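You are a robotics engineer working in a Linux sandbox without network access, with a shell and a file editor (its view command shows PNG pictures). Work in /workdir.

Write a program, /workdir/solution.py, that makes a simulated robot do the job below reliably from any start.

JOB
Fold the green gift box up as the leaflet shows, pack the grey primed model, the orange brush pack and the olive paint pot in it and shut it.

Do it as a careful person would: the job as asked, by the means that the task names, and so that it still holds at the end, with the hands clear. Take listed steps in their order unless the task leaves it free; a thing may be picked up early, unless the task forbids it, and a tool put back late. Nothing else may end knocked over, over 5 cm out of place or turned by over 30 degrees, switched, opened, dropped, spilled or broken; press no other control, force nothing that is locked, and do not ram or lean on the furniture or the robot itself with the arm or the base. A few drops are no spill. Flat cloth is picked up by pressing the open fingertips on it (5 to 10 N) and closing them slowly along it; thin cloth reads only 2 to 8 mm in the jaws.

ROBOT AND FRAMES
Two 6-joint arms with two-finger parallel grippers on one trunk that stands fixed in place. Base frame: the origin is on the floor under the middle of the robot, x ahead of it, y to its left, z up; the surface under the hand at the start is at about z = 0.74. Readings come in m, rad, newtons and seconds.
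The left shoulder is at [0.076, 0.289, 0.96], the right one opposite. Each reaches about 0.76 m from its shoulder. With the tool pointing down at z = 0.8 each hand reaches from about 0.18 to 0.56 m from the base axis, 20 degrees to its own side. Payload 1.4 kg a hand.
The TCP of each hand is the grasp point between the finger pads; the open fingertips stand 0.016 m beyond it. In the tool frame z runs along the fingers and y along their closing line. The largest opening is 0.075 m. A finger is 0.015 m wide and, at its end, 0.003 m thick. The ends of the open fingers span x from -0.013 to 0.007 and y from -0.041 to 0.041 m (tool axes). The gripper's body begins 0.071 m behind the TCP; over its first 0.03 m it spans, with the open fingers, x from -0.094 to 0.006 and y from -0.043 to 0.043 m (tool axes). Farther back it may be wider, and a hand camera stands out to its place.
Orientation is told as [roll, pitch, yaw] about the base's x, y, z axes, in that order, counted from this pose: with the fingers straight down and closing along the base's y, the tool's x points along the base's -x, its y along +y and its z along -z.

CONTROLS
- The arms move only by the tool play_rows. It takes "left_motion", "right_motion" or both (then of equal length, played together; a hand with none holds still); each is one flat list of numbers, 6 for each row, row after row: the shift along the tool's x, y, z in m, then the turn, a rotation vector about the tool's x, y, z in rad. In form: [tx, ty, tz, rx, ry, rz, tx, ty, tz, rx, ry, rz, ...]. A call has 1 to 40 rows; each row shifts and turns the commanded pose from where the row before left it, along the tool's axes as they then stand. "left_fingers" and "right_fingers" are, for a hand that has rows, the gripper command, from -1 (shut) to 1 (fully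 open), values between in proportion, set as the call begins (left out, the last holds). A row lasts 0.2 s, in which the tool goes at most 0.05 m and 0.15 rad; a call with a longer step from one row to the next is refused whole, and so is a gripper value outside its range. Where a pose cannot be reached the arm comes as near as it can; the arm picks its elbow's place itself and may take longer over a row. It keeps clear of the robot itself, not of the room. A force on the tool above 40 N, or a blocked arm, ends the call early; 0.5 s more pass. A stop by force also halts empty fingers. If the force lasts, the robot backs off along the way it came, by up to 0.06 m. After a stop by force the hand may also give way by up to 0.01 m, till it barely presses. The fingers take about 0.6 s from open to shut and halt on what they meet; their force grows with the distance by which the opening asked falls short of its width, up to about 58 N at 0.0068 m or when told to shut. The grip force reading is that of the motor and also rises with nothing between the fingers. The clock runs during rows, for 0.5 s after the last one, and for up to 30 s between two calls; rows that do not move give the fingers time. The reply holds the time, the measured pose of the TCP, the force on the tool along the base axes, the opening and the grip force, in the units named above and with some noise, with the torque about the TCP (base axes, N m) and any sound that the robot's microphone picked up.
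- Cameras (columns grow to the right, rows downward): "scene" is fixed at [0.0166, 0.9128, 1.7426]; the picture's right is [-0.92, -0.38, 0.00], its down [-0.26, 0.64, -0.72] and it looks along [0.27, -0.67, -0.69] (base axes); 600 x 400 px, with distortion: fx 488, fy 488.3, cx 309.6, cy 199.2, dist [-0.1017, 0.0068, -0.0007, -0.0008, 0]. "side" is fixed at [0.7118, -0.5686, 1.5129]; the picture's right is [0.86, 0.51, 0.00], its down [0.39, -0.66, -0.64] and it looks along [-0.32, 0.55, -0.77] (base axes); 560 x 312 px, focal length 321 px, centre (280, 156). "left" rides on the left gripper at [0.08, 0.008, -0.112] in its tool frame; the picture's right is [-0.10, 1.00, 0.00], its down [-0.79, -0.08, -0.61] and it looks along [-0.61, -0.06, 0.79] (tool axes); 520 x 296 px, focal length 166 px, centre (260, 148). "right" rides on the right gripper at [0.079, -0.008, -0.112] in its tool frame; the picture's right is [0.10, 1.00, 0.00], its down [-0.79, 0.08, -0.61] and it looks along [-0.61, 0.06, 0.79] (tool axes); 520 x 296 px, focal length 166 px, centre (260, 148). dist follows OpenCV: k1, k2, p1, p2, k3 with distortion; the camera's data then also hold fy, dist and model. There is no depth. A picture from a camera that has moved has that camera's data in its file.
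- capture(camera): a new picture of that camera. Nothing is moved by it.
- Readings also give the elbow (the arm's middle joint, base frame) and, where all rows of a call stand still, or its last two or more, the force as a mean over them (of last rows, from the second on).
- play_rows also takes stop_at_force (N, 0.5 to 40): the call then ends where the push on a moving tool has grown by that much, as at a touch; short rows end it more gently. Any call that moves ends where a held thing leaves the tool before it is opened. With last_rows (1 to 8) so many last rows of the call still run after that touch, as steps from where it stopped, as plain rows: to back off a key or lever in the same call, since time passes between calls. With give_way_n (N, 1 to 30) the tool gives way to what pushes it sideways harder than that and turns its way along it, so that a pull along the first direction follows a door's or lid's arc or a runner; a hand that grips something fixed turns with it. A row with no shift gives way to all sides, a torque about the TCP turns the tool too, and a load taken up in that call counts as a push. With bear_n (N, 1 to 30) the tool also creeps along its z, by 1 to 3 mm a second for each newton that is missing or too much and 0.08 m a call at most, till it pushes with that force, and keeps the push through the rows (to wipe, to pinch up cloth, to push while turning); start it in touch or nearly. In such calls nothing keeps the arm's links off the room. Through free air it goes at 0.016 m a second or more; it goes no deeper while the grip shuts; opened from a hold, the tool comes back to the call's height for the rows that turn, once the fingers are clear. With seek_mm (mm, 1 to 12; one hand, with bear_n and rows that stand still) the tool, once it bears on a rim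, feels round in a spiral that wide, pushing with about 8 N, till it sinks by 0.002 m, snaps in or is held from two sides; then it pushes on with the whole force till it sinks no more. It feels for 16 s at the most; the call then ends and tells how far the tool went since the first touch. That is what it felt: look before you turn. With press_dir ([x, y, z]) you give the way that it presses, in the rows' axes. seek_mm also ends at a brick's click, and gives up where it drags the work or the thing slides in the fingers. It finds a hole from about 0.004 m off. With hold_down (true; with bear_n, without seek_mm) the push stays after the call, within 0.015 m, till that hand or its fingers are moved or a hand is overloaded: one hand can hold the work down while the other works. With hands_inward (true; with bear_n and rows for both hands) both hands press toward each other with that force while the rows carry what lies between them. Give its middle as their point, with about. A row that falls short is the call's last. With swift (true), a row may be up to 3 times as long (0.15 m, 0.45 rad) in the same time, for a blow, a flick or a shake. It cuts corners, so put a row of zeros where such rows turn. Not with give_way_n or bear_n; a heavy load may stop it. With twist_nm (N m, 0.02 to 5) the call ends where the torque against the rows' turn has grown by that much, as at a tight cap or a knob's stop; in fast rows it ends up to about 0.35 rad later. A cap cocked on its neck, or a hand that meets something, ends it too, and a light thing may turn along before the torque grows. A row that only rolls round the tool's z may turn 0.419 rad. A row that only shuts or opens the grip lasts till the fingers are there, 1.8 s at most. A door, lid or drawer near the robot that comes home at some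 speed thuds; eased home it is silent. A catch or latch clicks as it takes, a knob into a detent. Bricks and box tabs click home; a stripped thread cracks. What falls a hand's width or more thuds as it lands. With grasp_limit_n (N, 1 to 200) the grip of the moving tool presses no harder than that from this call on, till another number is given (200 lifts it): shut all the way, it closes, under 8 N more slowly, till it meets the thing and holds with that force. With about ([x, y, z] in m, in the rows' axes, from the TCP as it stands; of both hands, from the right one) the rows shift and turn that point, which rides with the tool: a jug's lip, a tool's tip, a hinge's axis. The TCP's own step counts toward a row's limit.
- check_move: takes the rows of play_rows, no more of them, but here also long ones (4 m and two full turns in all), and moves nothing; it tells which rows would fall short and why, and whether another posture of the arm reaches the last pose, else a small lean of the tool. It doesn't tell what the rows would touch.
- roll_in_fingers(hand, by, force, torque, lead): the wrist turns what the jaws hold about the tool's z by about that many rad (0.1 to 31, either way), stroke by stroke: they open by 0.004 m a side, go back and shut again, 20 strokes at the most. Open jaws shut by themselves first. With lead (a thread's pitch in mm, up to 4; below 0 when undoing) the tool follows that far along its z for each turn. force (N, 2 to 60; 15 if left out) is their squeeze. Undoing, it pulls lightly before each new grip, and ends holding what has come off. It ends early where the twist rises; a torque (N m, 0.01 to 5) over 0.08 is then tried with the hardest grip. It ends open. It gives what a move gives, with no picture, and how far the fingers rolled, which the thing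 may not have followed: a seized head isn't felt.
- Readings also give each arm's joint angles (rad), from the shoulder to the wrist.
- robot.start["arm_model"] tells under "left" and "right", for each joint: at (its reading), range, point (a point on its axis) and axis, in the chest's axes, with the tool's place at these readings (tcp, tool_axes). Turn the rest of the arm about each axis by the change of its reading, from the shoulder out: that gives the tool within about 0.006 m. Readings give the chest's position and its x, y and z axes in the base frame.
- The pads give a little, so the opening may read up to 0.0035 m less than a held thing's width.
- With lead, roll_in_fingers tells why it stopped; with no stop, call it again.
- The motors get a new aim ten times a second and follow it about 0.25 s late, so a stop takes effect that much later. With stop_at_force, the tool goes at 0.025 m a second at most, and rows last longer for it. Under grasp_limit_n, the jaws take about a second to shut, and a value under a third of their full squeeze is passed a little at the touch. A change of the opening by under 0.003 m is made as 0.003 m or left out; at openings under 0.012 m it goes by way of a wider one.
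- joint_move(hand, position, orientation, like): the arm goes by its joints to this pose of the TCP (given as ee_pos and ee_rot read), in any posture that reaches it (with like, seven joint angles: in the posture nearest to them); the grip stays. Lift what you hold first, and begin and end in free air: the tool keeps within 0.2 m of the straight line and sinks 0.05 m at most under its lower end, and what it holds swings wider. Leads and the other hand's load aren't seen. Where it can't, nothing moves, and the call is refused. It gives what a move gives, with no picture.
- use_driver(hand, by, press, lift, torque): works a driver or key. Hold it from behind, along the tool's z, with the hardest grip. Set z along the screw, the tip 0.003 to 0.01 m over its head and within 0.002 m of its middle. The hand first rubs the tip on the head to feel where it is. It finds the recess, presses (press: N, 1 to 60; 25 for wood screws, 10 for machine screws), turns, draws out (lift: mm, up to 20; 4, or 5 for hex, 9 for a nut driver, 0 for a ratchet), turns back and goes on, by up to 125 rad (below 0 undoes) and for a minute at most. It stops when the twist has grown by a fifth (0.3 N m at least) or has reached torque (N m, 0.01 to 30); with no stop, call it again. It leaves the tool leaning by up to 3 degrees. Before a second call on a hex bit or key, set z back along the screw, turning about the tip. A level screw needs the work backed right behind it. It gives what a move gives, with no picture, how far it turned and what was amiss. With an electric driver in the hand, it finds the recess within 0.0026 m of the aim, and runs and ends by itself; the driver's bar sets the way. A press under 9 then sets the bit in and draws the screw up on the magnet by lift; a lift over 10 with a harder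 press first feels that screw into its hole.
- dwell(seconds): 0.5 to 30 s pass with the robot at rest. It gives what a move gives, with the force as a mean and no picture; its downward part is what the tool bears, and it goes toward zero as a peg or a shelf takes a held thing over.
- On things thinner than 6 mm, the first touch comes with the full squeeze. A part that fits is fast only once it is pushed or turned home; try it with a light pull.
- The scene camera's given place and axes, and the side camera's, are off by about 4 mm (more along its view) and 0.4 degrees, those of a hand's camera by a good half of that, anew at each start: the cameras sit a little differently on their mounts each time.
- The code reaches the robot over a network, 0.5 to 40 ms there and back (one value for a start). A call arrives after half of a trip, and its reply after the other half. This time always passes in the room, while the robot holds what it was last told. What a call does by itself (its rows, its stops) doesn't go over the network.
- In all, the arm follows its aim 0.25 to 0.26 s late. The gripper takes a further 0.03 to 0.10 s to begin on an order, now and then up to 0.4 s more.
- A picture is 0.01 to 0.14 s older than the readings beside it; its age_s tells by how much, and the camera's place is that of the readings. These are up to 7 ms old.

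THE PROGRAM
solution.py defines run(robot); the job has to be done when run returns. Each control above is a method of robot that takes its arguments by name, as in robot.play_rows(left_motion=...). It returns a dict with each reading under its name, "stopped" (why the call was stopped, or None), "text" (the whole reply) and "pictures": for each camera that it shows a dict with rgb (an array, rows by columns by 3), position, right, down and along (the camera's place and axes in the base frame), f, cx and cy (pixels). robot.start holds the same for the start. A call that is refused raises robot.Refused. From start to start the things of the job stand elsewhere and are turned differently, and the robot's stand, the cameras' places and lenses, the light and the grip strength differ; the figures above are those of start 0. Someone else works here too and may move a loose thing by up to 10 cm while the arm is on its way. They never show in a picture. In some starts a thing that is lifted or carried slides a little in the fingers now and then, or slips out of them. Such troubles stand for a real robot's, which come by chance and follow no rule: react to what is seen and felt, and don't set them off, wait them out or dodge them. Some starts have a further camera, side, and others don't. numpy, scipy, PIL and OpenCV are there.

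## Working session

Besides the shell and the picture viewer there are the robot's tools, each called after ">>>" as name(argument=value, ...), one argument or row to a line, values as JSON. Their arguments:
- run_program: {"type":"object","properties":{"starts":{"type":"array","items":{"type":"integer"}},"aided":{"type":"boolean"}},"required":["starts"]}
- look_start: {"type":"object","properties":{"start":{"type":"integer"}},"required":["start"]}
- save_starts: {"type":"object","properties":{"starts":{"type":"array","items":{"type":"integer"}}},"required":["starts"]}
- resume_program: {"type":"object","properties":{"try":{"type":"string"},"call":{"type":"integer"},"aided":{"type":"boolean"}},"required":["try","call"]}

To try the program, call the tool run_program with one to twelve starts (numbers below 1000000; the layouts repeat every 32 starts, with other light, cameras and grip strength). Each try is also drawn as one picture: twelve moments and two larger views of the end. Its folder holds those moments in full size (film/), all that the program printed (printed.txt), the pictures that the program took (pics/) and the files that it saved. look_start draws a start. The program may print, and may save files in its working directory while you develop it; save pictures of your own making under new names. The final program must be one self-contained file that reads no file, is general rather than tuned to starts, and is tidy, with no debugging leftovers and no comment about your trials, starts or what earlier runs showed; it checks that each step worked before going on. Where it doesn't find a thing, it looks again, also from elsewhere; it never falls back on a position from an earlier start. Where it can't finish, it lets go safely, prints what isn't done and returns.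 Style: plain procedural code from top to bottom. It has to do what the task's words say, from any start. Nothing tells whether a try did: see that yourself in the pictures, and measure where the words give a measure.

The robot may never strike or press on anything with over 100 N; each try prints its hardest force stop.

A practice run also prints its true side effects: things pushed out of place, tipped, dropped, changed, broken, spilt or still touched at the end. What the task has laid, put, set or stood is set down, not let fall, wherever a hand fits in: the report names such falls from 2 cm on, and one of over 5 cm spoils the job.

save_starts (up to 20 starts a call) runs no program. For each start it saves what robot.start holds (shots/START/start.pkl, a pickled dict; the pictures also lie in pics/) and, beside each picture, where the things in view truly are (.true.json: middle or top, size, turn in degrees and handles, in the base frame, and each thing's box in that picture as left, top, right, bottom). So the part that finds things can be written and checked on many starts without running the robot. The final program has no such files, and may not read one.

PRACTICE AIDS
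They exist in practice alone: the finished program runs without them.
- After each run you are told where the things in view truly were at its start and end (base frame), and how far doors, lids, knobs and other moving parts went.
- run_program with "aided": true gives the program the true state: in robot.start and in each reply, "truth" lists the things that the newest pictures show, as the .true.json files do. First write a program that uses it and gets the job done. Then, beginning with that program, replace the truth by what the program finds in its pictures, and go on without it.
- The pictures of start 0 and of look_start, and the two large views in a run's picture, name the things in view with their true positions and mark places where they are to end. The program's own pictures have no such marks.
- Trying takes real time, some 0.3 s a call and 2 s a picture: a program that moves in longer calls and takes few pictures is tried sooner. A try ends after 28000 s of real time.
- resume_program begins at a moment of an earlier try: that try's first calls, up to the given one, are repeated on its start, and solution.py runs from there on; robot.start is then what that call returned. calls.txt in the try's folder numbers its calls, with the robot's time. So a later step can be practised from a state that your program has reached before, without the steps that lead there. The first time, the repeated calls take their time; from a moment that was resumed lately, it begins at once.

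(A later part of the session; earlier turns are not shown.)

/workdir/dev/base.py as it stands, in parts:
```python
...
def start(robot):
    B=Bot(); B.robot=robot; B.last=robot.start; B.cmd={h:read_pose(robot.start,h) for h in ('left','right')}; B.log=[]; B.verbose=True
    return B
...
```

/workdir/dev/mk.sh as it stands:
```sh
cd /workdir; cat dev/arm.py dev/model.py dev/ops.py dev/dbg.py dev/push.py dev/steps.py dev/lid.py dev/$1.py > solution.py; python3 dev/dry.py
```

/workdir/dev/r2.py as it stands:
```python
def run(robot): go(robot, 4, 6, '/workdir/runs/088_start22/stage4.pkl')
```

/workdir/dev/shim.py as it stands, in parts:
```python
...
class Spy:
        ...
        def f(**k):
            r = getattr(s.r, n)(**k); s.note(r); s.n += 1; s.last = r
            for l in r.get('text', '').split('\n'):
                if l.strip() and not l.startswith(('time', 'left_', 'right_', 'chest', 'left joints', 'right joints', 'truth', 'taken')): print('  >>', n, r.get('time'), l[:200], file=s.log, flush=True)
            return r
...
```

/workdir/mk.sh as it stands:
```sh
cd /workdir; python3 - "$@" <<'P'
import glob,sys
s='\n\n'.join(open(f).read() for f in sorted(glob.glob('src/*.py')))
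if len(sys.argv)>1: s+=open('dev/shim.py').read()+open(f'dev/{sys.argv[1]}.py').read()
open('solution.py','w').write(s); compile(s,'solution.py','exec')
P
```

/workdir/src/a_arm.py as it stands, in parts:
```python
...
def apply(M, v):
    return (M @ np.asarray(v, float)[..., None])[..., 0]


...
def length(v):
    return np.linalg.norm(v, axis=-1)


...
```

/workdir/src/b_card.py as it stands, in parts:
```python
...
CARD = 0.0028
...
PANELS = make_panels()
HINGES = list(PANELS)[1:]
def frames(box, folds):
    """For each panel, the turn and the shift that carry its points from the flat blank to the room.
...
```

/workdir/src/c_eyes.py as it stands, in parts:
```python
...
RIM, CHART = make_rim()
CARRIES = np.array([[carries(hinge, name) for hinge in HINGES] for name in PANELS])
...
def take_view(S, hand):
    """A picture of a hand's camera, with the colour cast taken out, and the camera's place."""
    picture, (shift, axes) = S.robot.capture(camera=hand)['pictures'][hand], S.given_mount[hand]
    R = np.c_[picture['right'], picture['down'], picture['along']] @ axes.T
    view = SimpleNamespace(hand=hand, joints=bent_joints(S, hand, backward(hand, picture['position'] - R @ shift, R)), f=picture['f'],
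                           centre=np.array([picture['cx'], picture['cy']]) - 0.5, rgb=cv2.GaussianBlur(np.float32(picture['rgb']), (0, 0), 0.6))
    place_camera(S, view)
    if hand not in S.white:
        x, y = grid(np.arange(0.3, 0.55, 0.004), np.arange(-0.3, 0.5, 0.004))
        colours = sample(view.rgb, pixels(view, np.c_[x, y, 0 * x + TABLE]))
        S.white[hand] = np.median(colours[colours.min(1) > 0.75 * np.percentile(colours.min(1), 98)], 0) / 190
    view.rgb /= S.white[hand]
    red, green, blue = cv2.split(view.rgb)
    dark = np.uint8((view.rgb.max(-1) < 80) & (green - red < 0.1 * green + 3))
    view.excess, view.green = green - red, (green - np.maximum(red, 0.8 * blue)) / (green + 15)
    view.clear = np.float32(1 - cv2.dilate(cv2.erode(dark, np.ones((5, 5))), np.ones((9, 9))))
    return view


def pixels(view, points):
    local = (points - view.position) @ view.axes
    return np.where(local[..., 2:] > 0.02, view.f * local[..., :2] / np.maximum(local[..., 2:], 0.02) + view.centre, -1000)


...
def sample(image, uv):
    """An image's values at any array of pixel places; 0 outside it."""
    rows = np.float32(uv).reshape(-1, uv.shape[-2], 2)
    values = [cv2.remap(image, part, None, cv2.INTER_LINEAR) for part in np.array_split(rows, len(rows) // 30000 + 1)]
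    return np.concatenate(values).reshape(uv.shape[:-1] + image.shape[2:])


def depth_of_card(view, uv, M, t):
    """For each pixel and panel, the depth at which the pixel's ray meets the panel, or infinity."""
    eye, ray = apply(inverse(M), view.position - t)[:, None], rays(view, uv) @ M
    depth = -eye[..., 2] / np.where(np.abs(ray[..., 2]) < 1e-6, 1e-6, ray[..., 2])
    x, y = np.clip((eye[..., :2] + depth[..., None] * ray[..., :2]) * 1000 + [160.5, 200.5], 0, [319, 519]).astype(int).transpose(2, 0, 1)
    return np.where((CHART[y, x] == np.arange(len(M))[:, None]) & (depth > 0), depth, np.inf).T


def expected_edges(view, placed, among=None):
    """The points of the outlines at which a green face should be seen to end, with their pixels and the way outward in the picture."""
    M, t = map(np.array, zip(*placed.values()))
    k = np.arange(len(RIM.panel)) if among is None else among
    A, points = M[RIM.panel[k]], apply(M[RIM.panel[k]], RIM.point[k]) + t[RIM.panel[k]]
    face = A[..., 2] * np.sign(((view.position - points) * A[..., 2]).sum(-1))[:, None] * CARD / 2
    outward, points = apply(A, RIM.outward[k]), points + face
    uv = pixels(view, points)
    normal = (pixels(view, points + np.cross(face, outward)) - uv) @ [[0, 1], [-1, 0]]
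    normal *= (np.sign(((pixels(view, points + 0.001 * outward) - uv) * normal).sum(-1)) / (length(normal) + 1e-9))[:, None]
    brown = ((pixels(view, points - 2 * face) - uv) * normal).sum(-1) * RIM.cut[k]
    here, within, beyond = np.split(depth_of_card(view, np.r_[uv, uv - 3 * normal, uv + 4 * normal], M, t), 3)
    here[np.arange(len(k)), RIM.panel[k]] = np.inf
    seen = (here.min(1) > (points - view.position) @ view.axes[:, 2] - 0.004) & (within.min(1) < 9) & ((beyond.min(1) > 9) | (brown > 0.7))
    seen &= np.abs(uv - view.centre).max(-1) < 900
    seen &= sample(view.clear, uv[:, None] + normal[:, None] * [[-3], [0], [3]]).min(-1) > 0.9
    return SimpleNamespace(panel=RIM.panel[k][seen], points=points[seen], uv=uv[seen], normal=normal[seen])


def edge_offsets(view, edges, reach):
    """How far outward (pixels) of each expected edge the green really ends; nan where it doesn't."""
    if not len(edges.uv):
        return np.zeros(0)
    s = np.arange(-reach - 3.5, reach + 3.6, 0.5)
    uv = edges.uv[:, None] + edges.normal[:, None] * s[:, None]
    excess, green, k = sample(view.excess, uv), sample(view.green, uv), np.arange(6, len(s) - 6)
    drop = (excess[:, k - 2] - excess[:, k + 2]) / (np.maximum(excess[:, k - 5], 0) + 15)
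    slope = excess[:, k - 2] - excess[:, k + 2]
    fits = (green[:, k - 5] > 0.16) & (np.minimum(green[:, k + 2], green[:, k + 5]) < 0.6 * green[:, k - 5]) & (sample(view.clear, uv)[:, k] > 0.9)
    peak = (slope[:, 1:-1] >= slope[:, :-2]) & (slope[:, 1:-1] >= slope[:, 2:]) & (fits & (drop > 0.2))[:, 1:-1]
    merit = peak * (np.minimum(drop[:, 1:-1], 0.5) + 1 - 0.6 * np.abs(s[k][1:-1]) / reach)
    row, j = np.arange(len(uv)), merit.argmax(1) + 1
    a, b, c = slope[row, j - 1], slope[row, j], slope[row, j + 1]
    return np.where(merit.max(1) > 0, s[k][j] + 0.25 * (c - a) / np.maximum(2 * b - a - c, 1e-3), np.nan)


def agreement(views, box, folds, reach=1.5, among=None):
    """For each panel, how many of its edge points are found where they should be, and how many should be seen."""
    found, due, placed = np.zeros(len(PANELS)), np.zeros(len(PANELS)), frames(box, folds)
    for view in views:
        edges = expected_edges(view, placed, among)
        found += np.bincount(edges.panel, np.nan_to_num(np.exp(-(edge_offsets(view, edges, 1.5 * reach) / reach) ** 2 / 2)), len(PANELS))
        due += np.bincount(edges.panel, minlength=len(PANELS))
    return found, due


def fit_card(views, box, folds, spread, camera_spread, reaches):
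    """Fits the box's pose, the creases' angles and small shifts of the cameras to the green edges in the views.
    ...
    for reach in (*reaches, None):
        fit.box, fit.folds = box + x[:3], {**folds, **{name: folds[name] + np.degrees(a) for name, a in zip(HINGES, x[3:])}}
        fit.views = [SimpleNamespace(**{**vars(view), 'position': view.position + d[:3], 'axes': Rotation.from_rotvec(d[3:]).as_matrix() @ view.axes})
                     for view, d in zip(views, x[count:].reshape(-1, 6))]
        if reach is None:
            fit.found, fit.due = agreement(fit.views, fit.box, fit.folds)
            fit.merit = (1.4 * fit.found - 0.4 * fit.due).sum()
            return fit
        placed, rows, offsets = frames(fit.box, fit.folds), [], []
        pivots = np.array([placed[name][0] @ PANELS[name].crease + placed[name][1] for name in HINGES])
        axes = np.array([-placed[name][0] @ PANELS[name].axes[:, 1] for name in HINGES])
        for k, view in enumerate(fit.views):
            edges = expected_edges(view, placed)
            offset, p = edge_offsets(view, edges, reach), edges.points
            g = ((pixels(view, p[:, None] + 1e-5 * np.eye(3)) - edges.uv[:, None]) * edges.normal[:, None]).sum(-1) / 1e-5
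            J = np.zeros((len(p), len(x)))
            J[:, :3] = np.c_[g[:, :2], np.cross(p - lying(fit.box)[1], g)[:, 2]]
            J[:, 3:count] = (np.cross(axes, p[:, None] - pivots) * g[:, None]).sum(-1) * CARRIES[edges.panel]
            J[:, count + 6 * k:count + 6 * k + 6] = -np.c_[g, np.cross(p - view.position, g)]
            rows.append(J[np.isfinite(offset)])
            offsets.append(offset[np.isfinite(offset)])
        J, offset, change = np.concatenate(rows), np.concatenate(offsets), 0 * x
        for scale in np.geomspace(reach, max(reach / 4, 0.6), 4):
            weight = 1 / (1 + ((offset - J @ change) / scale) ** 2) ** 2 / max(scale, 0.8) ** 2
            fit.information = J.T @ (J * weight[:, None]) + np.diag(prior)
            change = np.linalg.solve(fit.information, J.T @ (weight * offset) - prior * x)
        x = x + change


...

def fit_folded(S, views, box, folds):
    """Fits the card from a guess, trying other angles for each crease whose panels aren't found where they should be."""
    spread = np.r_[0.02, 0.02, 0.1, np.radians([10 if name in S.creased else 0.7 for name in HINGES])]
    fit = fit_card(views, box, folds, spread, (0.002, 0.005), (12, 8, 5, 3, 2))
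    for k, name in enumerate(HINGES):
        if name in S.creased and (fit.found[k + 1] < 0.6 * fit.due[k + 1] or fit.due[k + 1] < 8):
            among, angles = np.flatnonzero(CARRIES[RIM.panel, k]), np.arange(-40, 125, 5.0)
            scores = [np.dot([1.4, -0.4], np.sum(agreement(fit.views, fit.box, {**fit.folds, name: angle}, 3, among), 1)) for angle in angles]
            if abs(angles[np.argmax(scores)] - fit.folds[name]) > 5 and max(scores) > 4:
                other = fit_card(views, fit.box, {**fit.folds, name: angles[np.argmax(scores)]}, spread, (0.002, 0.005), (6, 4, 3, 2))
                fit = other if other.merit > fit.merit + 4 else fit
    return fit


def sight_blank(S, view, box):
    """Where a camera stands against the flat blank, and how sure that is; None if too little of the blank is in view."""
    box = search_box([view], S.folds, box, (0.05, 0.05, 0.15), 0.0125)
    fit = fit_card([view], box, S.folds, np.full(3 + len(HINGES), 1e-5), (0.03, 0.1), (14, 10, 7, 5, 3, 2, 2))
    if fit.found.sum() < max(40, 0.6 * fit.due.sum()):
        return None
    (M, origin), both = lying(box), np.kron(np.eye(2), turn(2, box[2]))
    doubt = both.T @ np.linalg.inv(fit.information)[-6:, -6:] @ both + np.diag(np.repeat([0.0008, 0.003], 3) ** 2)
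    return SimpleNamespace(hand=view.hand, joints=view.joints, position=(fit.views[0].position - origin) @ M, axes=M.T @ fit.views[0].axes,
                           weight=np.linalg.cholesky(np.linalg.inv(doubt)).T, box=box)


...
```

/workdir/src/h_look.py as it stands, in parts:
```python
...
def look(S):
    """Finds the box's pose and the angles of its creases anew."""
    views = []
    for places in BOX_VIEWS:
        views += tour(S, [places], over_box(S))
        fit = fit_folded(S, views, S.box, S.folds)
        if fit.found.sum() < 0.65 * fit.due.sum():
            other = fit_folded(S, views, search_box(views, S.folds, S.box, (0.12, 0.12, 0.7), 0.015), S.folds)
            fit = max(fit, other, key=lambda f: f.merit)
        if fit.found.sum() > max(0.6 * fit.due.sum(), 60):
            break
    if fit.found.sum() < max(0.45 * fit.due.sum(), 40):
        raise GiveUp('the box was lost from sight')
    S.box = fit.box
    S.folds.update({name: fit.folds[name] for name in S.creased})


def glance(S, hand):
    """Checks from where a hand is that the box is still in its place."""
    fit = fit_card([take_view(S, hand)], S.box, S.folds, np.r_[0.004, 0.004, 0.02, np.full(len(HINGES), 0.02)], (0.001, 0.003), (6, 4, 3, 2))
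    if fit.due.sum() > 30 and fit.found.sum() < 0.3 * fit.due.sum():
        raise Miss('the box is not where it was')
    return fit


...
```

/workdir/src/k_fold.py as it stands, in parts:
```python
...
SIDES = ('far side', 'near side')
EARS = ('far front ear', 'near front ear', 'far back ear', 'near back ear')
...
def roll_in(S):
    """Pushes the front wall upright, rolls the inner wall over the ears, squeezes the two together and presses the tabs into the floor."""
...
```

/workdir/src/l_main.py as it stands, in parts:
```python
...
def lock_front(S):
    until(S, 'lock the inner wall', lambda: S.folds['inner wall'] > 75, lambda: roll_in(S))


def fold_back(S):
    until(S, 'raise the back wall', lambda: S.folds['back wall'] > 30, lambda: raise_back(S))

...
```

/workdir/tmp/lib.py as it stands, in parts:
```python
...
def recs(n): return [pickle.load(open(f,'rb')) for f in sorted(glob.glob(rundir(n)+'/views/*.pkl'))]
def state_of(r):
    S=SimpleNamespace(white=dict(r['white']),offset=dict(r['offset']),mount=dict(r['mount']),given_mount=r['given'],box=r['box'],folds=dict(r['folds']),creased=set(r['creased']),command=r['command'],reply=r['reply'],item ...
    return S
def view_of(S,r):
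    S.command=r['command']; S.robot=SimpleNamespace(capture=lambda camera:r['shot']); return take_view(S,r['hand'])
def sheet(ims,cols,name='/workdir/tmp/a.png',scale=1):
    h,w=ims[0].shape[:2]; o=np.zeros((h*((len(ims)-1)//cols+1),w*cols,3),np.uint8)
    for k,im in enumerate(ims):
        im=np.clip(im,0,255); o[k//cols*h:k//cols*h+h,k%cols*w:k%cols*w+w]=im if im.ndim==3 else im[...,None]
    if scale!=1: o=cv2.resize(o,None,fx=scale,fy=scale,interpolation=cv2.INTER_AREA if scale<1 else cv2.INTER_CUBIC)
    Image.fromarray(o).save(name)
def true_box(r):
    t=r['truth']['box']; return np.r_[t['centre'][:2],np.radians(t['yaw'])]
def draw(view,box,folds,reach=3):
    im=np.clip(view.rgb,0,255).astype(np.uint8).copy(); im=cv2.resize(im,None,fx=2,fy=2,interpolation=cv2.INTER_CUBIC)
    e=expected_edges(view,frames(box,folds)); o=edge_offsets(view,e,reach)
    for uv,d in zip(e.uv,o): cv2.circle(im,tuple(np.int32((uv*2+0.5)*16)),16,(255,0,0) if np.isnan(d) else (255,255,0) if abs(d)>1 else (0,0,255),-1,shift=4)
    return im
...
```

View /workdir/tmp/a.png

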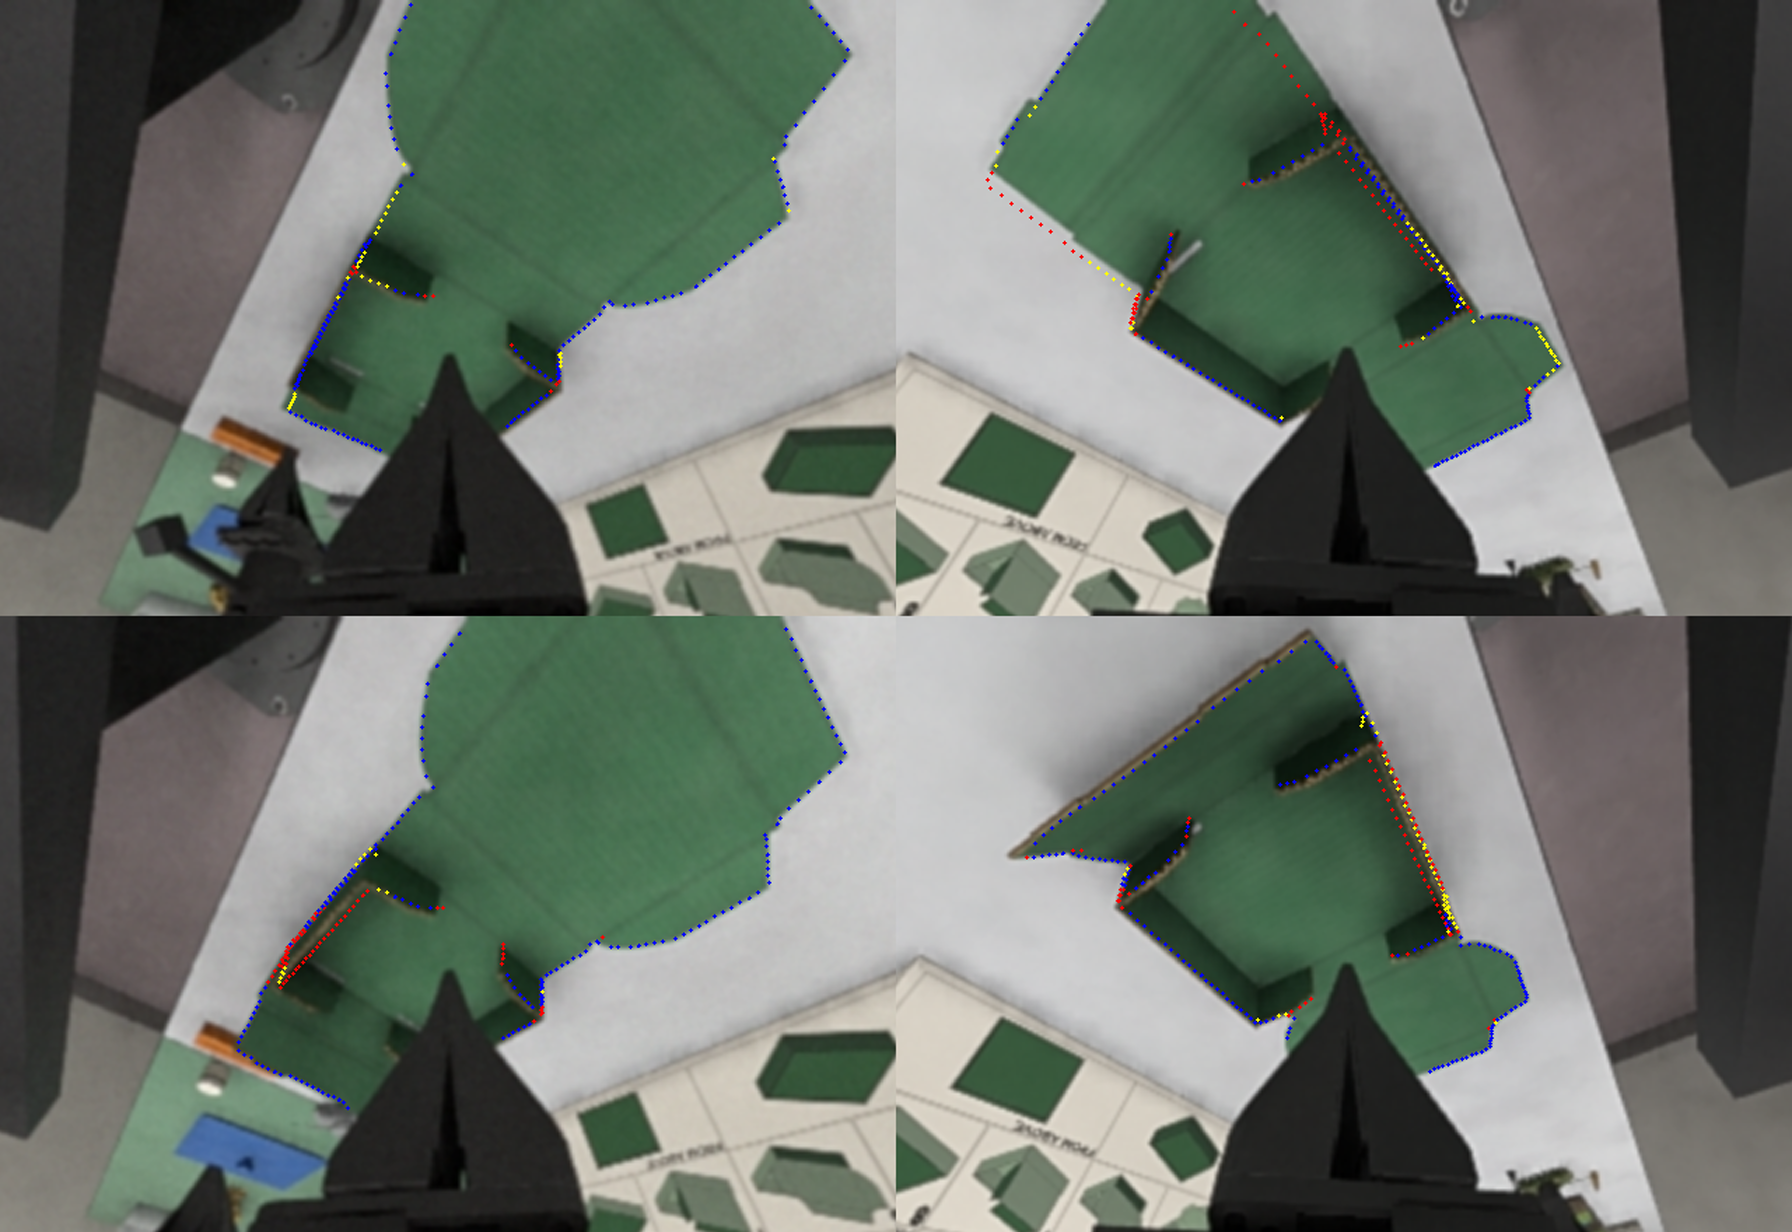

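```bash
cd /workdir; export OMP_NUM_THREADS=1 OPENBLAS_NUM_THREADS=1
cat >> tmp/lib.py <<'E'
SHORT={'near side':'NS','far side':'FS','near front ear':'NF','far front ear':'FF','near back ear':'NB','far back ear':'FB','front wall':'FW','wall top':'WT','inner wall':'IW','back wall':'BW','lid':'LID','near wing':'NW','far wing':'FWi','flap':'FL'}
def tname(n): return n.replace('near','left').replace('far','right').replace('wing','lid wing').replace('flap','lid flap')
def true_folds(r): return {'roll':0,**{n:r['truth'].get(tname(n),{}).get('now',r['folds'][n]) for n in HINGES}}
def looks(n):
    """groups of consecutive views taken with the same guess"""
    R=recs(n); G=[]
    for r in R:
        if G and np.array_equal(G[-1][-1]['box'],r['box']) and G[-1][-1]['folds']==r['folds'] and r['shot']['pictures'][r['hand']]['position'][2]>0.97 and G[-1][-1]['shot']['pictures'][G[-1][-1]['hand']]['position'][2]>0.97: G[-1].append(r)
        else: G.append([r])
    return [g for g in G if len(g) in (2,4,6) and g[0]['hand']!=g[-1]['hand']]
def errs(S,fit,r):
    T=true_folds(r); return ' '.join(f"{SHORT[n]}{fit.folds[n]-T[n]:+.0f}" for n in HINGES if n in S.creased and abs(fit.folds[n]-T[n])>3)
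E
cat > tmp/t4.py <<'E'
exec(open('/workdir/tmp/lib.py').read())
for n in map(int,sys.argv[1:]):
  for g in looks(n):
    S=state_of(g[0])
    if not S.creased: continue
    V=[view_of(S,r) for r in g]; t=time.time(); fit=fit_folded(S,V,S.box,S.folds); t=time.time()-t; tb=true_box(g[-1])
    spread = np.r_[0.02, 0.02, 0.1, np.radians([10 if name in S.creased else 0.7 for name in HINGES])]
    ref=fit_card(V,tb+[0.003,-0.0115,-0.03],true_folds(g[-1]),spread,(0.002,0.005),(4,3,2,2))
    print(round(g[-1]['reply']['time']),f"{t:.1f}s",((fit.box-tb)*[1e3,1e3,57]).round(1),f"{fit.found.sum():.0f}/{fit.due.sum():.0f} m{fit.merit:.0f}",errs(S,fit,g[-1]),'| ref',((ref.box-tb)*[1e3,1e3,57]).round(1),f"m{ref.merit:.0f}",errs(S,ref,g[-1]))
E
python3 tmp/t4.py 88 89
```

```text
333 0.1s [  6.  -12.9  -1.9] 348/379 m336  | ref [  5.9 -13.   -1.9] m335 
391 0.1s [  5.8 -13.2  -1.5] 335/357 m326  | ref [  5.7 -13.4  -1.5] m328 
421 0.1s [ 10.3 -11.4  -1.3] 311/364 m290  | ref [ 10.  -11.4  -1.3] m295 
476 0.1s [  6.2 -12.8  -1.6] 382/403 m374  | ref [  6.1 -12.9  -1.6] m376 
531 0.1s [  6.5 -12.5  -1.5] 400/476 m370 NB+6 | ref [  6.6 -12.7  -1.6] m366 NB+6
553 0.1s [  3.5 -11.3  -1.6] 384/460 m353 NF+4 NB+5 | ref [  3.5 -11.3  -1.6] m355 NF+4 NB+5
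601 0.1s [  3.3 -10.8  -1.6] 392/464 m363 NF+4 NB+5 | ref [  3.2 -11.   -1.6] m366 NF+4 NB+5
622 0.1s [  3.6 -11.2  -1.8] 359/459 m320 NF+5 NB+4 | ref [  3.6 -11.3  -1.8] m322 NF+4 NB+4
674 0.2s [  5.3 -11.3  -1.5] 289/407 m241 FB+6 NB+4 | ref [  2.6 -10.6  -2.1] m243 NB+4
728 0.2s [  1.9 -11.4  -2. ] 312/457 m254 FB-5 NB+5 | ref [  1.9 -11.3  -2. ] m255 FB-5 NB+5
784 0.2s [  9.9 -11.1  -0.2] 333/473 m277 FS+8 NB-9 | ref [  3.3 -11.3  -1.2] m263 NS+8 FB-5 NB-3
805 0.3s [  5.  -10.9  -2.1] 349/510 m285 NS+7 FB-4 NB-5 | ref [  4.9 -10.7  -2.1] m282 NS+7 FB-4 NB-5
869 0.4s [  2.1 -10.8  -1.8] 390/519 m338 FB-4 NB-8 | ref [  2.2 -10.8  -1.8] m339 FB-3 NB-8
890 0.3s [  1.8 -12.3  -2.3] 351/540 m275 NS+9 FB-5 NB-3 IW+3 | ref [  1.7 -12.2  -2.3] m280 FB-5 NB-6
945 0.4s [ 7.2 -9.5 -1. ] 417/553 m362 FS+5 NF-3 FB-3 NB-10 WT-9 IW-12 | ref [ 7.2 -9.7 -1. ] m347 FS+5 NF-3 NB-8 WT-22 IW-4
```

```bash
cd /workdir; export OMP_NUM_THREADS=1 OPENBLAS_NUM_THREADS=1
cat > tmp/t3.py <<'E'
exec(open('/workdir/tmp/lib.py').read())
ims=[]
for g in looks(89):
    if round(g[-1]['reply']['time']) not in (784,945): continue
    S=state_of(g[0]); V=[view_of(S,r) for r in g]; tb=true_box(g[-1])
    spread = np.r_[0.02, 0.02, 0.1, np.radians([0.1 for name in HINGES])]
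    fit=fit_card(V,tb+[0.003,-0.0115,-0.03],true_folds(g[-1]),spread,(0.002,0.005),(4,3,2,2))
    print(((fit.box-tb)*[1e3,1e3,57]).round(1),fit.merit,[(((a.position-b.position)*1e3).round(1),np.degrees(Rotation.from_matrix(a.axes@b.axes.T).as_rotvec()).round(1)) for a,b in zip(fit.views,V)])
    ims+=[draw(v,fit.box,fit.folds)[:400,260:800] for v in fit.views]
sheet(ims,2,scale=1.7)
E
python3 tmp/t3.py
```

```text
[  2.5 -10.8  -1.5] 236.8526429144311 [(array([-0.1,  0.4,  0.2]), array([ 0. ,  0.1, -0.2])), (array([ 0.1, -0.4, -0.8]), array([0. , 0. , 0.2]))]
[ 2.5 -9.9 -1.6] 296.90095595480716 [(array([0.1, 0.6, 0.3]), array([ 0.1,  0.1, -0.1])), (array([-0.1, -0.6,  0.8]), array([-0.1, -0. ,  0.1]))]
```

View /workdir/tmp/a.png

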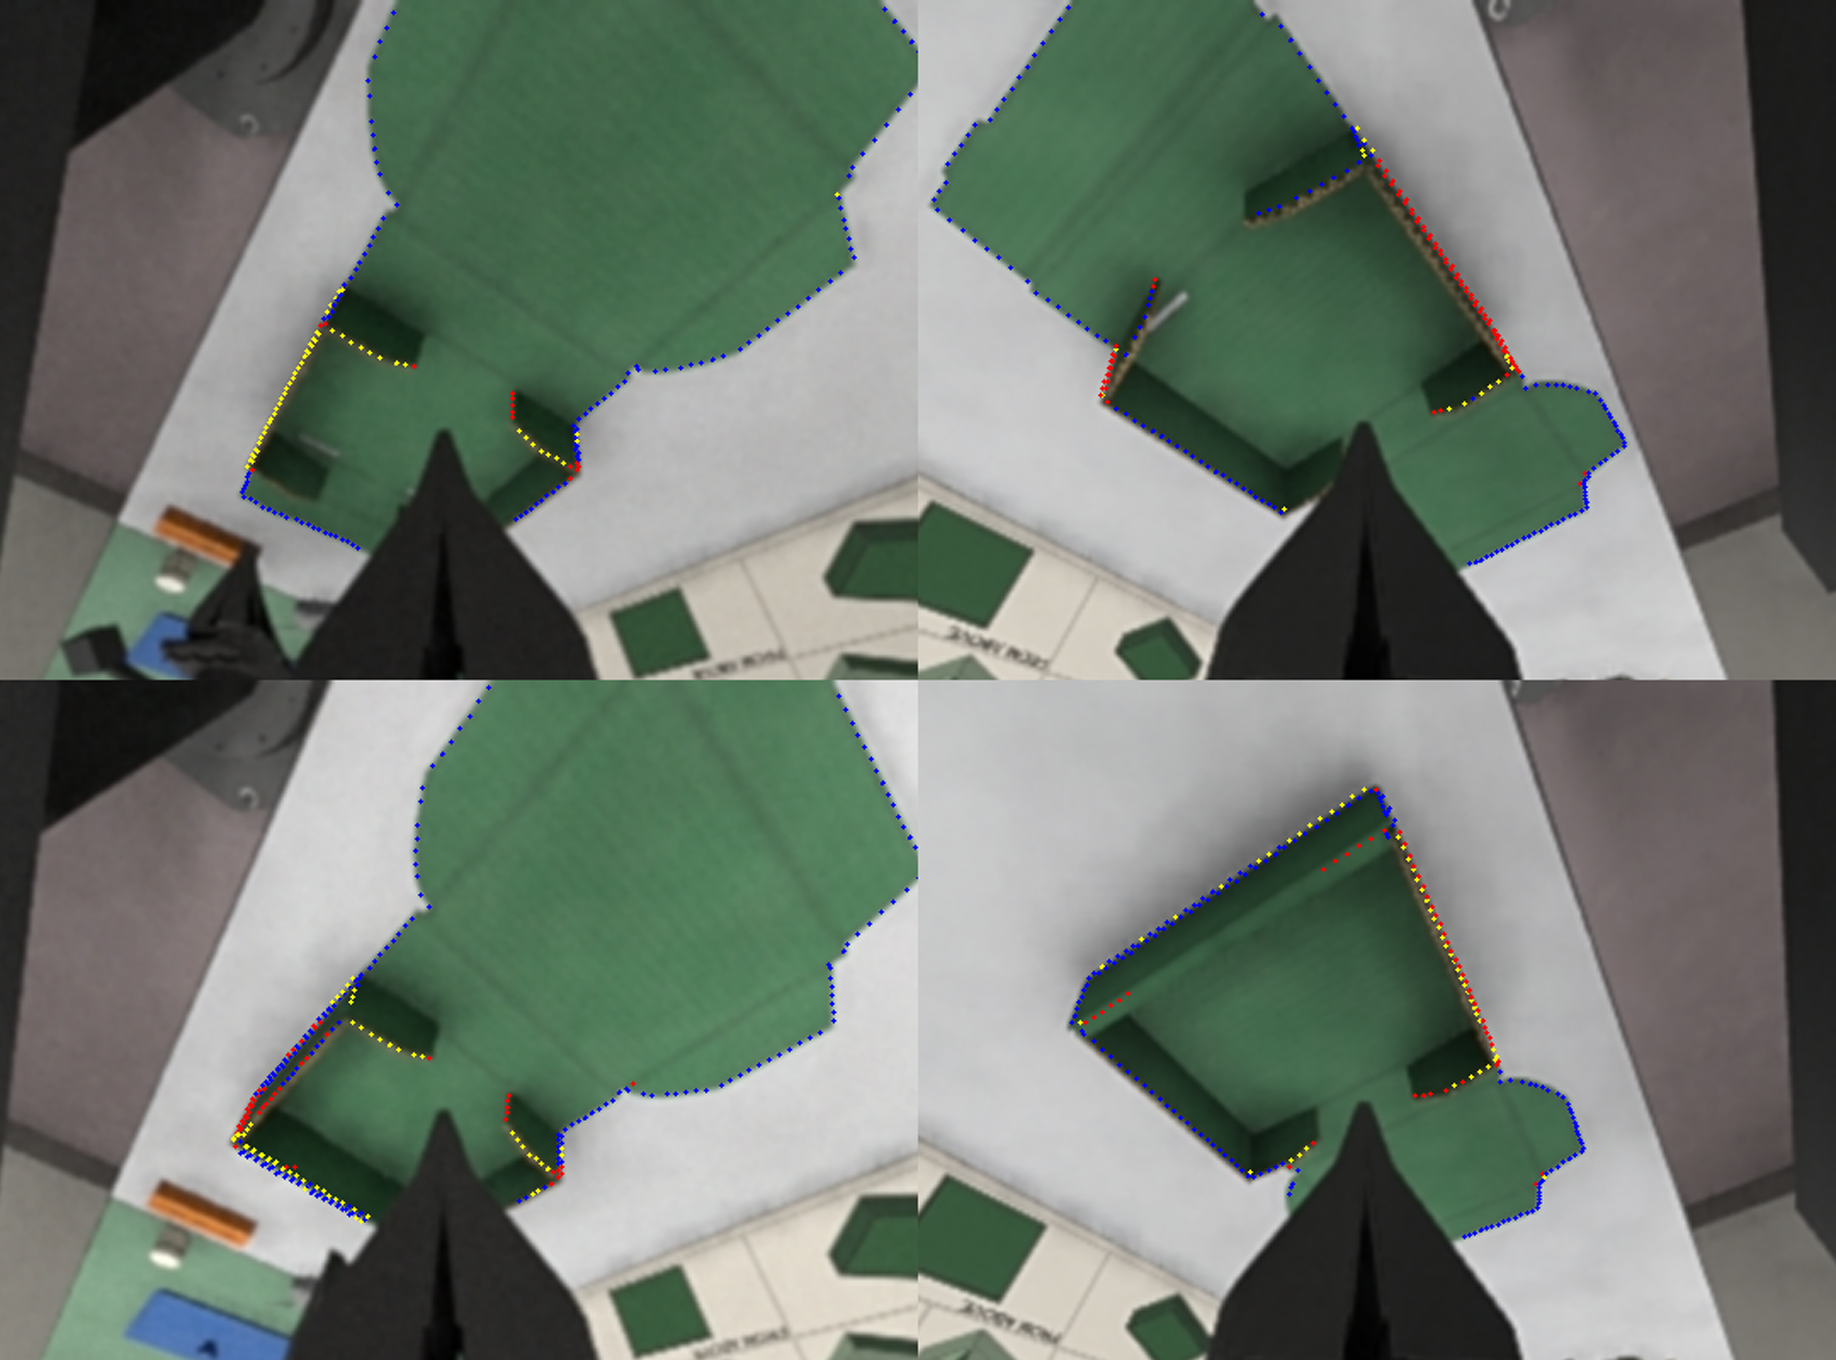

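```bash
cd /workdir; export OMP_NUM_THREADS=1 OPENBLAS_NUM_THREADS=1
cat > tmp/t5.py <<'E'
exec(open('/workdir/tmp/lib.py').read())
ims=[]
for g in looks(89):
    if round(g[-1]['reply']['time']) not in (784,890): continue
    S=state_of(g[0]); V=[view_of(S,r) for r in g]
    for v in V:
        px=v.rgb[(v.green>0.25)&(v.rgb[...,1]>90)]; print(np.median(px,0), np.median(v.rgb[(v.green>0.25)&(v.rgb[...,1]<50)],0))
        ims.append(cv2.resize((v.rgb@np.float32([0.57,0.21,-0.78]))[:220,120:420]*8+60,None,fx=2.5,fy=2.5))
sheet(ims,2)
E
python3 tmp/t5.py
```

```text
[ 68.437 104.714  76.117] [22.604 42.714 26.137]
[ 69.023 104.771  77.231] [25.267 44.03  29.145]
[ 72.578 110.45   80.638] [24.265 44.366 27.865]
[ 67.408 103.564  75.986] [21.274 38.01  24.773]
```

View /workdir/tmp/a.png

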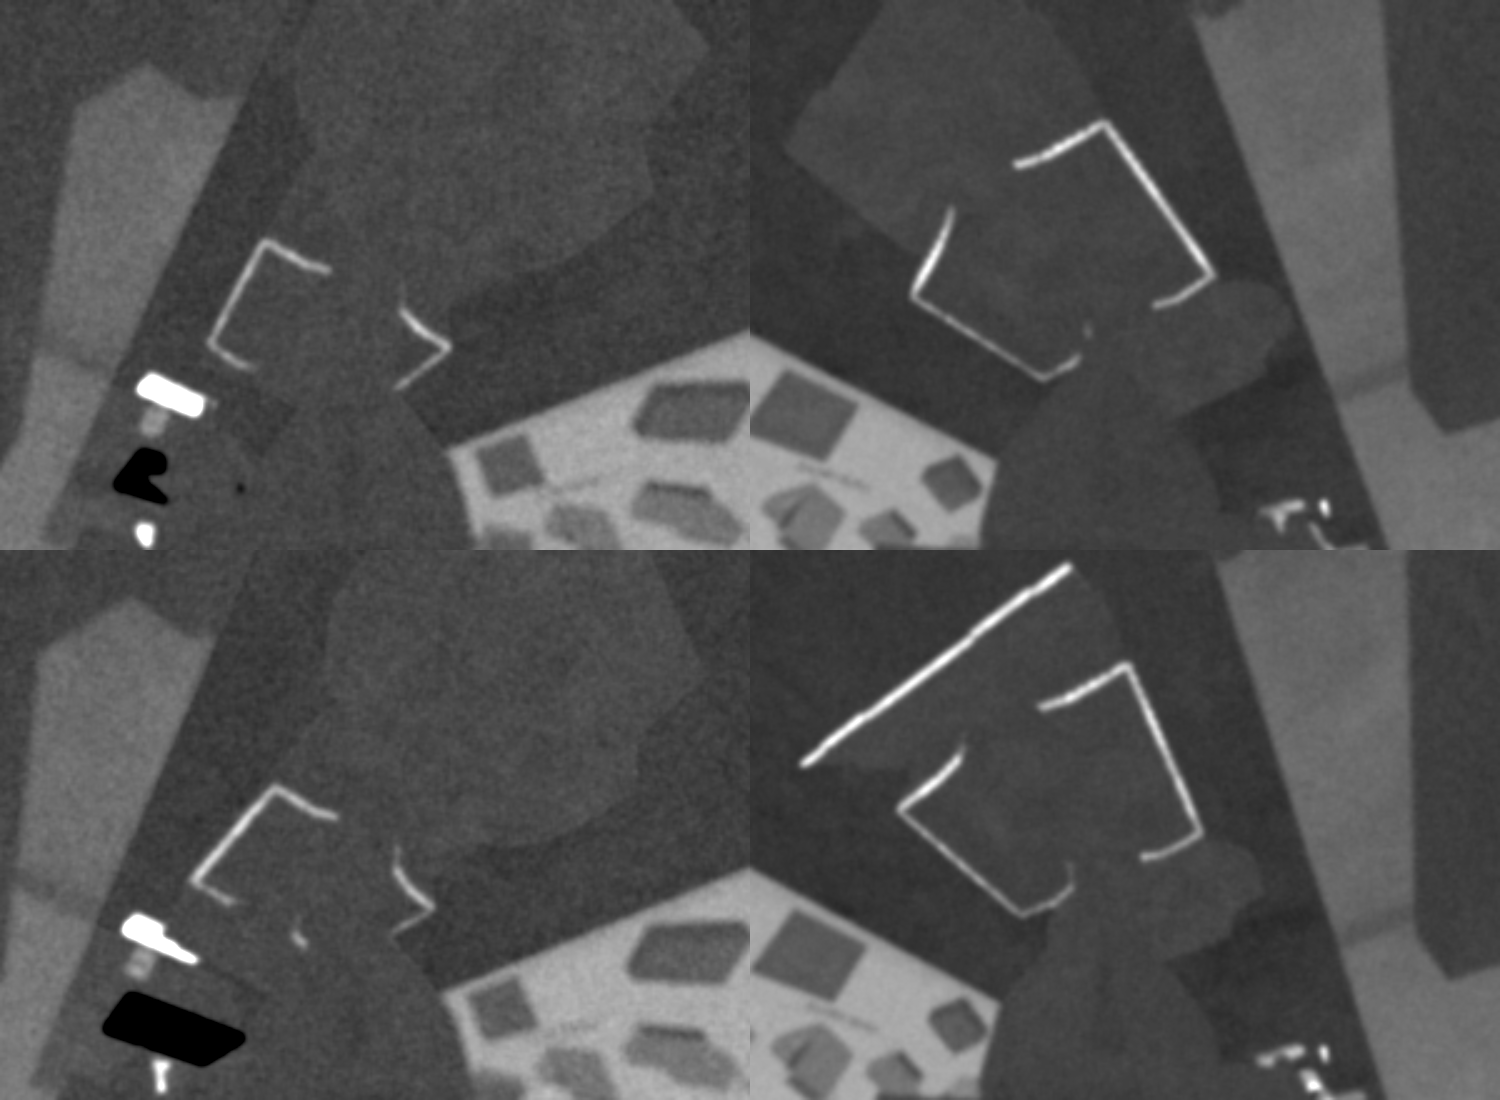

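```bash
cd /workdir; export OMP_NUM_THREADS=1 OPENBLAS_NUM_THREADS=1
cat > tmp/ed.py <<'E'
def sub(p,a,b,n=1):
    p='/workdir/src/'+p if '/' not in p else p
    s=open(p).read(); assert s.count(a)>=1,(p,a); open(p,'w').write(s.replace(a,b) if n==0 else s.replace(a,b,n))
def redef(p,name,text):
    import re
    p='/workdir/src/'+p; s=open(p).read(); a=s.index(f'def {name}('); m=re.search(r'\n\n\n(?=\S)',s[a:]); b=a+m.start() if m else len(s.rstrip('\n'))
    open(p,'w').write(s[:a]+text.strip('\n')+s[b:])
E
python3 - <<'E'
exec(open('/workdir/tmp/ed.py').read())
sub('c_eyes.py',"    view.clear = ","    view.brown = cv2.GaussianBlur(0.62 * red + 0.17 * green - 0.79 * blue, (0, 0), 0.6)\n    view.clear = ")
redef('c_eyes.py','expected_edges','''
def expected_edges(view, placed, among=None):
    """The points of the outlines that should show, with their pixels and the way outward in the picture.

    They show where the green ends against the room, or as a brown line where a cut edge faces up to the light. Crowded points weigh less."""
    M, t = map(np.array, zip(*placed.values()))
    k = np.arange(len(RIM.panel)) if among is None else among
    A, points = M[RIM.panel[k]], apply(M[RIM.panel[k]], RIM.point[k]) + t[RIM.panel[k]]
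    outward, sight = apply(A, RIM.outward[k]), (view.position - points) / length(view.position - points)[:, None]
    line = RIM.cut[k] & (outward[:, 2] > 0.45) & ((sight * outward).sum(-1) > 0.3)
    points = points + A[..., 2] * (np.sign((sight * A[..., 2]).sum(-1)) * ~line)[:, None] * CARD / 2
    uv = pixels(view, points)
    normal = (pixels(view, points + 0.001 * np.cross(A[..., 2], outward)) - uv) @ [[0, 1], [-1, 0]]
    normal /= length(normal)[:, None] + 1e-9
    breadth = ((pixels(view, points + 0.001 * outward) - uv) * normal).sum(-1)
    normal *= np.where(breadth < 0, -1, 1)[:, None]
    here, within, beyond = np.split(depth_of_card(view, np.r_[uv, uv - 3 * normal, uv + 4 * normal], M, t), 3)
    here[np.arange(len(k)), RIM.panel[k]] = np.inf
    seen = (here.min(1) > (points - view.position) @ view.axes[:, 2] - 0.004) & (np.abs(uv - view.centre).max(-1) < 900)
    seen &= line | (within.min(1) < 9) & (beyond.min(1) > 9) & (np.abs(breadth) > 0.08)
    seen &= sample(view.clear, uv[:, None] + normal[:, None] * [[-3], [0], [3]]).min(-1) > 0.9
    crowd = np.maximum(1 - length(uv[seen, None] - uv[seen]) / 3, 0).sum(1)
    return SimpleNamespace(panel=RIM.panel[k][seen], points=points[seen], uv=uv[seen], normal=normal[seen], line=line[seen], weight=1 / crowd)
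''')
redef('c_eyes.py','edge_offsets','''
def edge_offsets(view, edges, reach):
    """How far outward (pixels) of each expected edge the real one lies; nan where there is none."""
    if not len(edges.uv):
        return np.zeros(0)
    s = np.arange(-reach - 3.5, reach + 3.6, 0.5)
    uv, k, line = edges.uv[:, None] + edges.normal[:, None] * s[:, None], np.arange(6, len(s) - 6), edges.line[:, None]
    excess, green, brown, clear = [sample(image, uv) for image in (view.excess, view.green, view.brown, view.clear)]
    slope = np.where(line, brown[:, k] - (brown[:, k - 6] + brown[:, k + 6]) / 2, excess[:, k - 2] - excess[:, k + 2])
    ends = (green[:, k - 5] > 0.16) & (np.minimum(green[:, k + 2], green[:, k + 5]) < 0.6 * green[:, k - 5])
    strength = np.where(line, (brown[:, k] - np.maximum(brown[:, k - 6], brown[:, k + 6])) / 14, ends * slope / (np.maximum(excess[:, k - 5], 0) + 15))
    peak = (slope[:, 1:-1] >= slope[:, :-2]) & (slope[:, 1:-1] >= slope[:, 2:]) & ((clear[:, k] > 0.9) & (strength > 0.2))[:, 1:-1]
    merit = peak * (np.minimum(strength[:, 1:-1], 0.5) + 1 - 0.6 * np.abs(s[k][1:-1]) / reach)
    row, j = np.arange(len(uv)), merit.argmax(1) + 1
    a, b, c = slope[row, j - 1], slope[row, j], slope[row, j + 1]
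    return np.where(merit.max(1) > 0, s[k][j] + 0.25 * (c - a) / np.maximum(2 * b - a - c, 1e-3), np.nan)
''')
sub('c_eyes.py','''        found += np.bincount(edges.panel, np.nan_to_num(np.exp(-(edge_offsets(view, edges, 1.5 * reach) / reach) ** 2 / 2)), len(PANELS))
        due += np.bincount(edges.panel, minlength=len(PANELS))''','''        match = np.nan_to_num(np.exp(-(edge_offsets(view, edges, 1.5 * reach) / reach) ** 2 / 2))
        found += np.bincount(edges.panel, edges.weight * match, len(PANELS))
        due += np.bincount(edges.panel, edges.weight, len(PANELS))''')
sub('c_eyes.py',"placed, rows, offsets = frames(fit.box, fit.folds), [], []","placed, rows = frames(fit.box, fit.folds), []")
sub('c_eyes.py','''            rows.append(J[np.isfinite(offset)])
            offsets.append(offset[np.isfinite(offset)])
        J, offset, change = np.concatenate(rows), np.concatenate(offsets), 0 * x''','''            rows.append([a[np.isfinite(offset)] for a in (J, offset, edges.weight)])
        (J, offset, share), change = map(np.concatenate, zip(*rows)), 0 * x''')
sub('c_eyes.py',"weight = 1 / (1 + ((offset","weight = share / (1 + ((offset")
redef('c_eyes.py','fit_folded','''
def fit_folded(S, views, box, folds):
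    """Fits the card from a guess, trying other angles for each crease that has been bent."""
    spread = np.r_[0.02, 0.02, 0.1, np.radians([8 if name in S.creased else 0.7 for name in HINGES])]
    fit = max([fit_card(views, box, folds, spread, (0.0015, 0.004), reaches) for reaches in ((14, 10, 7, 5, 3, 2), (5, 4, 3, 2))], key=lambda f: f.merit)
    for k, name in enumerate(HINGES):
        if name in S.creased and fit.found[k + 1] <= 0.8 * fit.due[k + 1]:
            among, angles = np.flatnonzero(CARRIES[RIM.panel, k]), np.arange(-50, 125, 4.0)
            scores = [np.dot([1.4, -0.4], np.sum(agreement(fit.views, fit.box, {**fit.folds, name: angle}, 2.5, among), 1)) for angle in angles]
            if abs(angles[np.argmax(scores)] - fit.folds[name]) > 4 and max(scores) > 3:
                other = fit_card(views, fit.box, {**fit.folds, name: angles[np.argmax(scores)]}, spread, (0.0015, 0.004), (5, 4, 3, 2))
                fit = other if other.merit > fit.merit + 3 else fit
    return fit
''')
E
python3 tmp/t4.py 88 89
```

```text
333 0.2s [  5.9 -12.6  -1.9] 254/265 m249  | ref [  5.8 -12.9  -1.8] m250 
391 0.3s [  5.7 -13.   -1.4] 228/260 m215  | ref [  5.6 -13.2  -1.5] m220 
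421 0.2s [  5.4 -13.1  -1.8] 229/255 m218  | ref [  5.2 -13.2  -1.9] m220 
476 0.2s [  5.9 -12.4  -1.6] 261/282 m253 FF-3 | ref [  5.9 -12.6  -1.6] m253 
531 0.2s [  6.4 -12.4  -1.6] 307/345 m292 NB+4 | ref [  6.4 -12.6  -1.6] m292 
553 0.4s [  2.8 -11.1  -1.7] 296/329 m283  | ref [  2.5 -11.   -1.7] m285 
601 0.3s [  2.6 -10.7  -1.7] 303/334 m291  | ref [  2.4 -10.7  -1.7] m294 
622 0.3s [  3.  -11.   -1.9] 292/330 m276 NB+3 | ref [  2.9 -11.1  -1.9] m277 
674 0.3s [  2.6 -10.5  -2.2] 260/312 m240  | ref [  2.3 -10.4  -2.2] m241 
728 0.3s [  1.7 -11.3  -2. ] 273/326 m251 NB+3 | ref [  1.6 -11.2  -2. ] m253 
784 0.3s [  2.1 -10.8  -1.6] 264/307 m246  | ref [  1.9 -10.6  -1.6] m247 
805 0.2s [  3.  -10.5  -2.3] 264/301 m249  | ref [  2.8 -10.2  -2.3] m248 
869 0.7s [ 2.3 -9.9 -1.9] 304/355 m283  | ref [ 2.4 -9.9 -1.9] m282 
890 0.4s [  2.1 -11.6  -2.4] 288/331 m271  | ref [  1.9 -11.5  -2.4] m271 
945 0.8s [ 2.6 -9.9 -1.7] 258/314 m236 WT+8 IW-9 | ref [ 2.4 -9.8 -1.7] m239 WT-5
```

```bash
cd /workdir; export OMP_NUM_THREADS=1 OPENBLAS_NUM_THREADS=1
python3 - <<'E'
exec(open('/workdir/tmp/ed.py').read())
sub('c_eyes.py',"max(40, 0.6 * fit.due.sum())","max(30, 0.6 * fit.due.sum())")
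sub('h_look.py',"fit.due.sum(), 60)","fit.due.sum(), 45)")
sub('h_look.py',"fit.due.sum(), 40)","fit.due.sum(), 30)")
sub('h_look.py',"fit.due.sum() > 30","fit.due.sum() > 20")
sub('l_main.py','''lambda: roll_in(S))
''','''lambda: roll_in(S))
    for name in ('front wall', 'wall top', 'inner wall', *SIDES, *EARS[:2]):
        S.folds[name] = 90
        S.creased.discard(name)
''')
E
echo "def run(robot): go(robot, 6, 10, '/workdir/runs/089_start22/stage7.pkl')" > dev/r2.py; ./mk.sh r2
```

```text
(no output)
```

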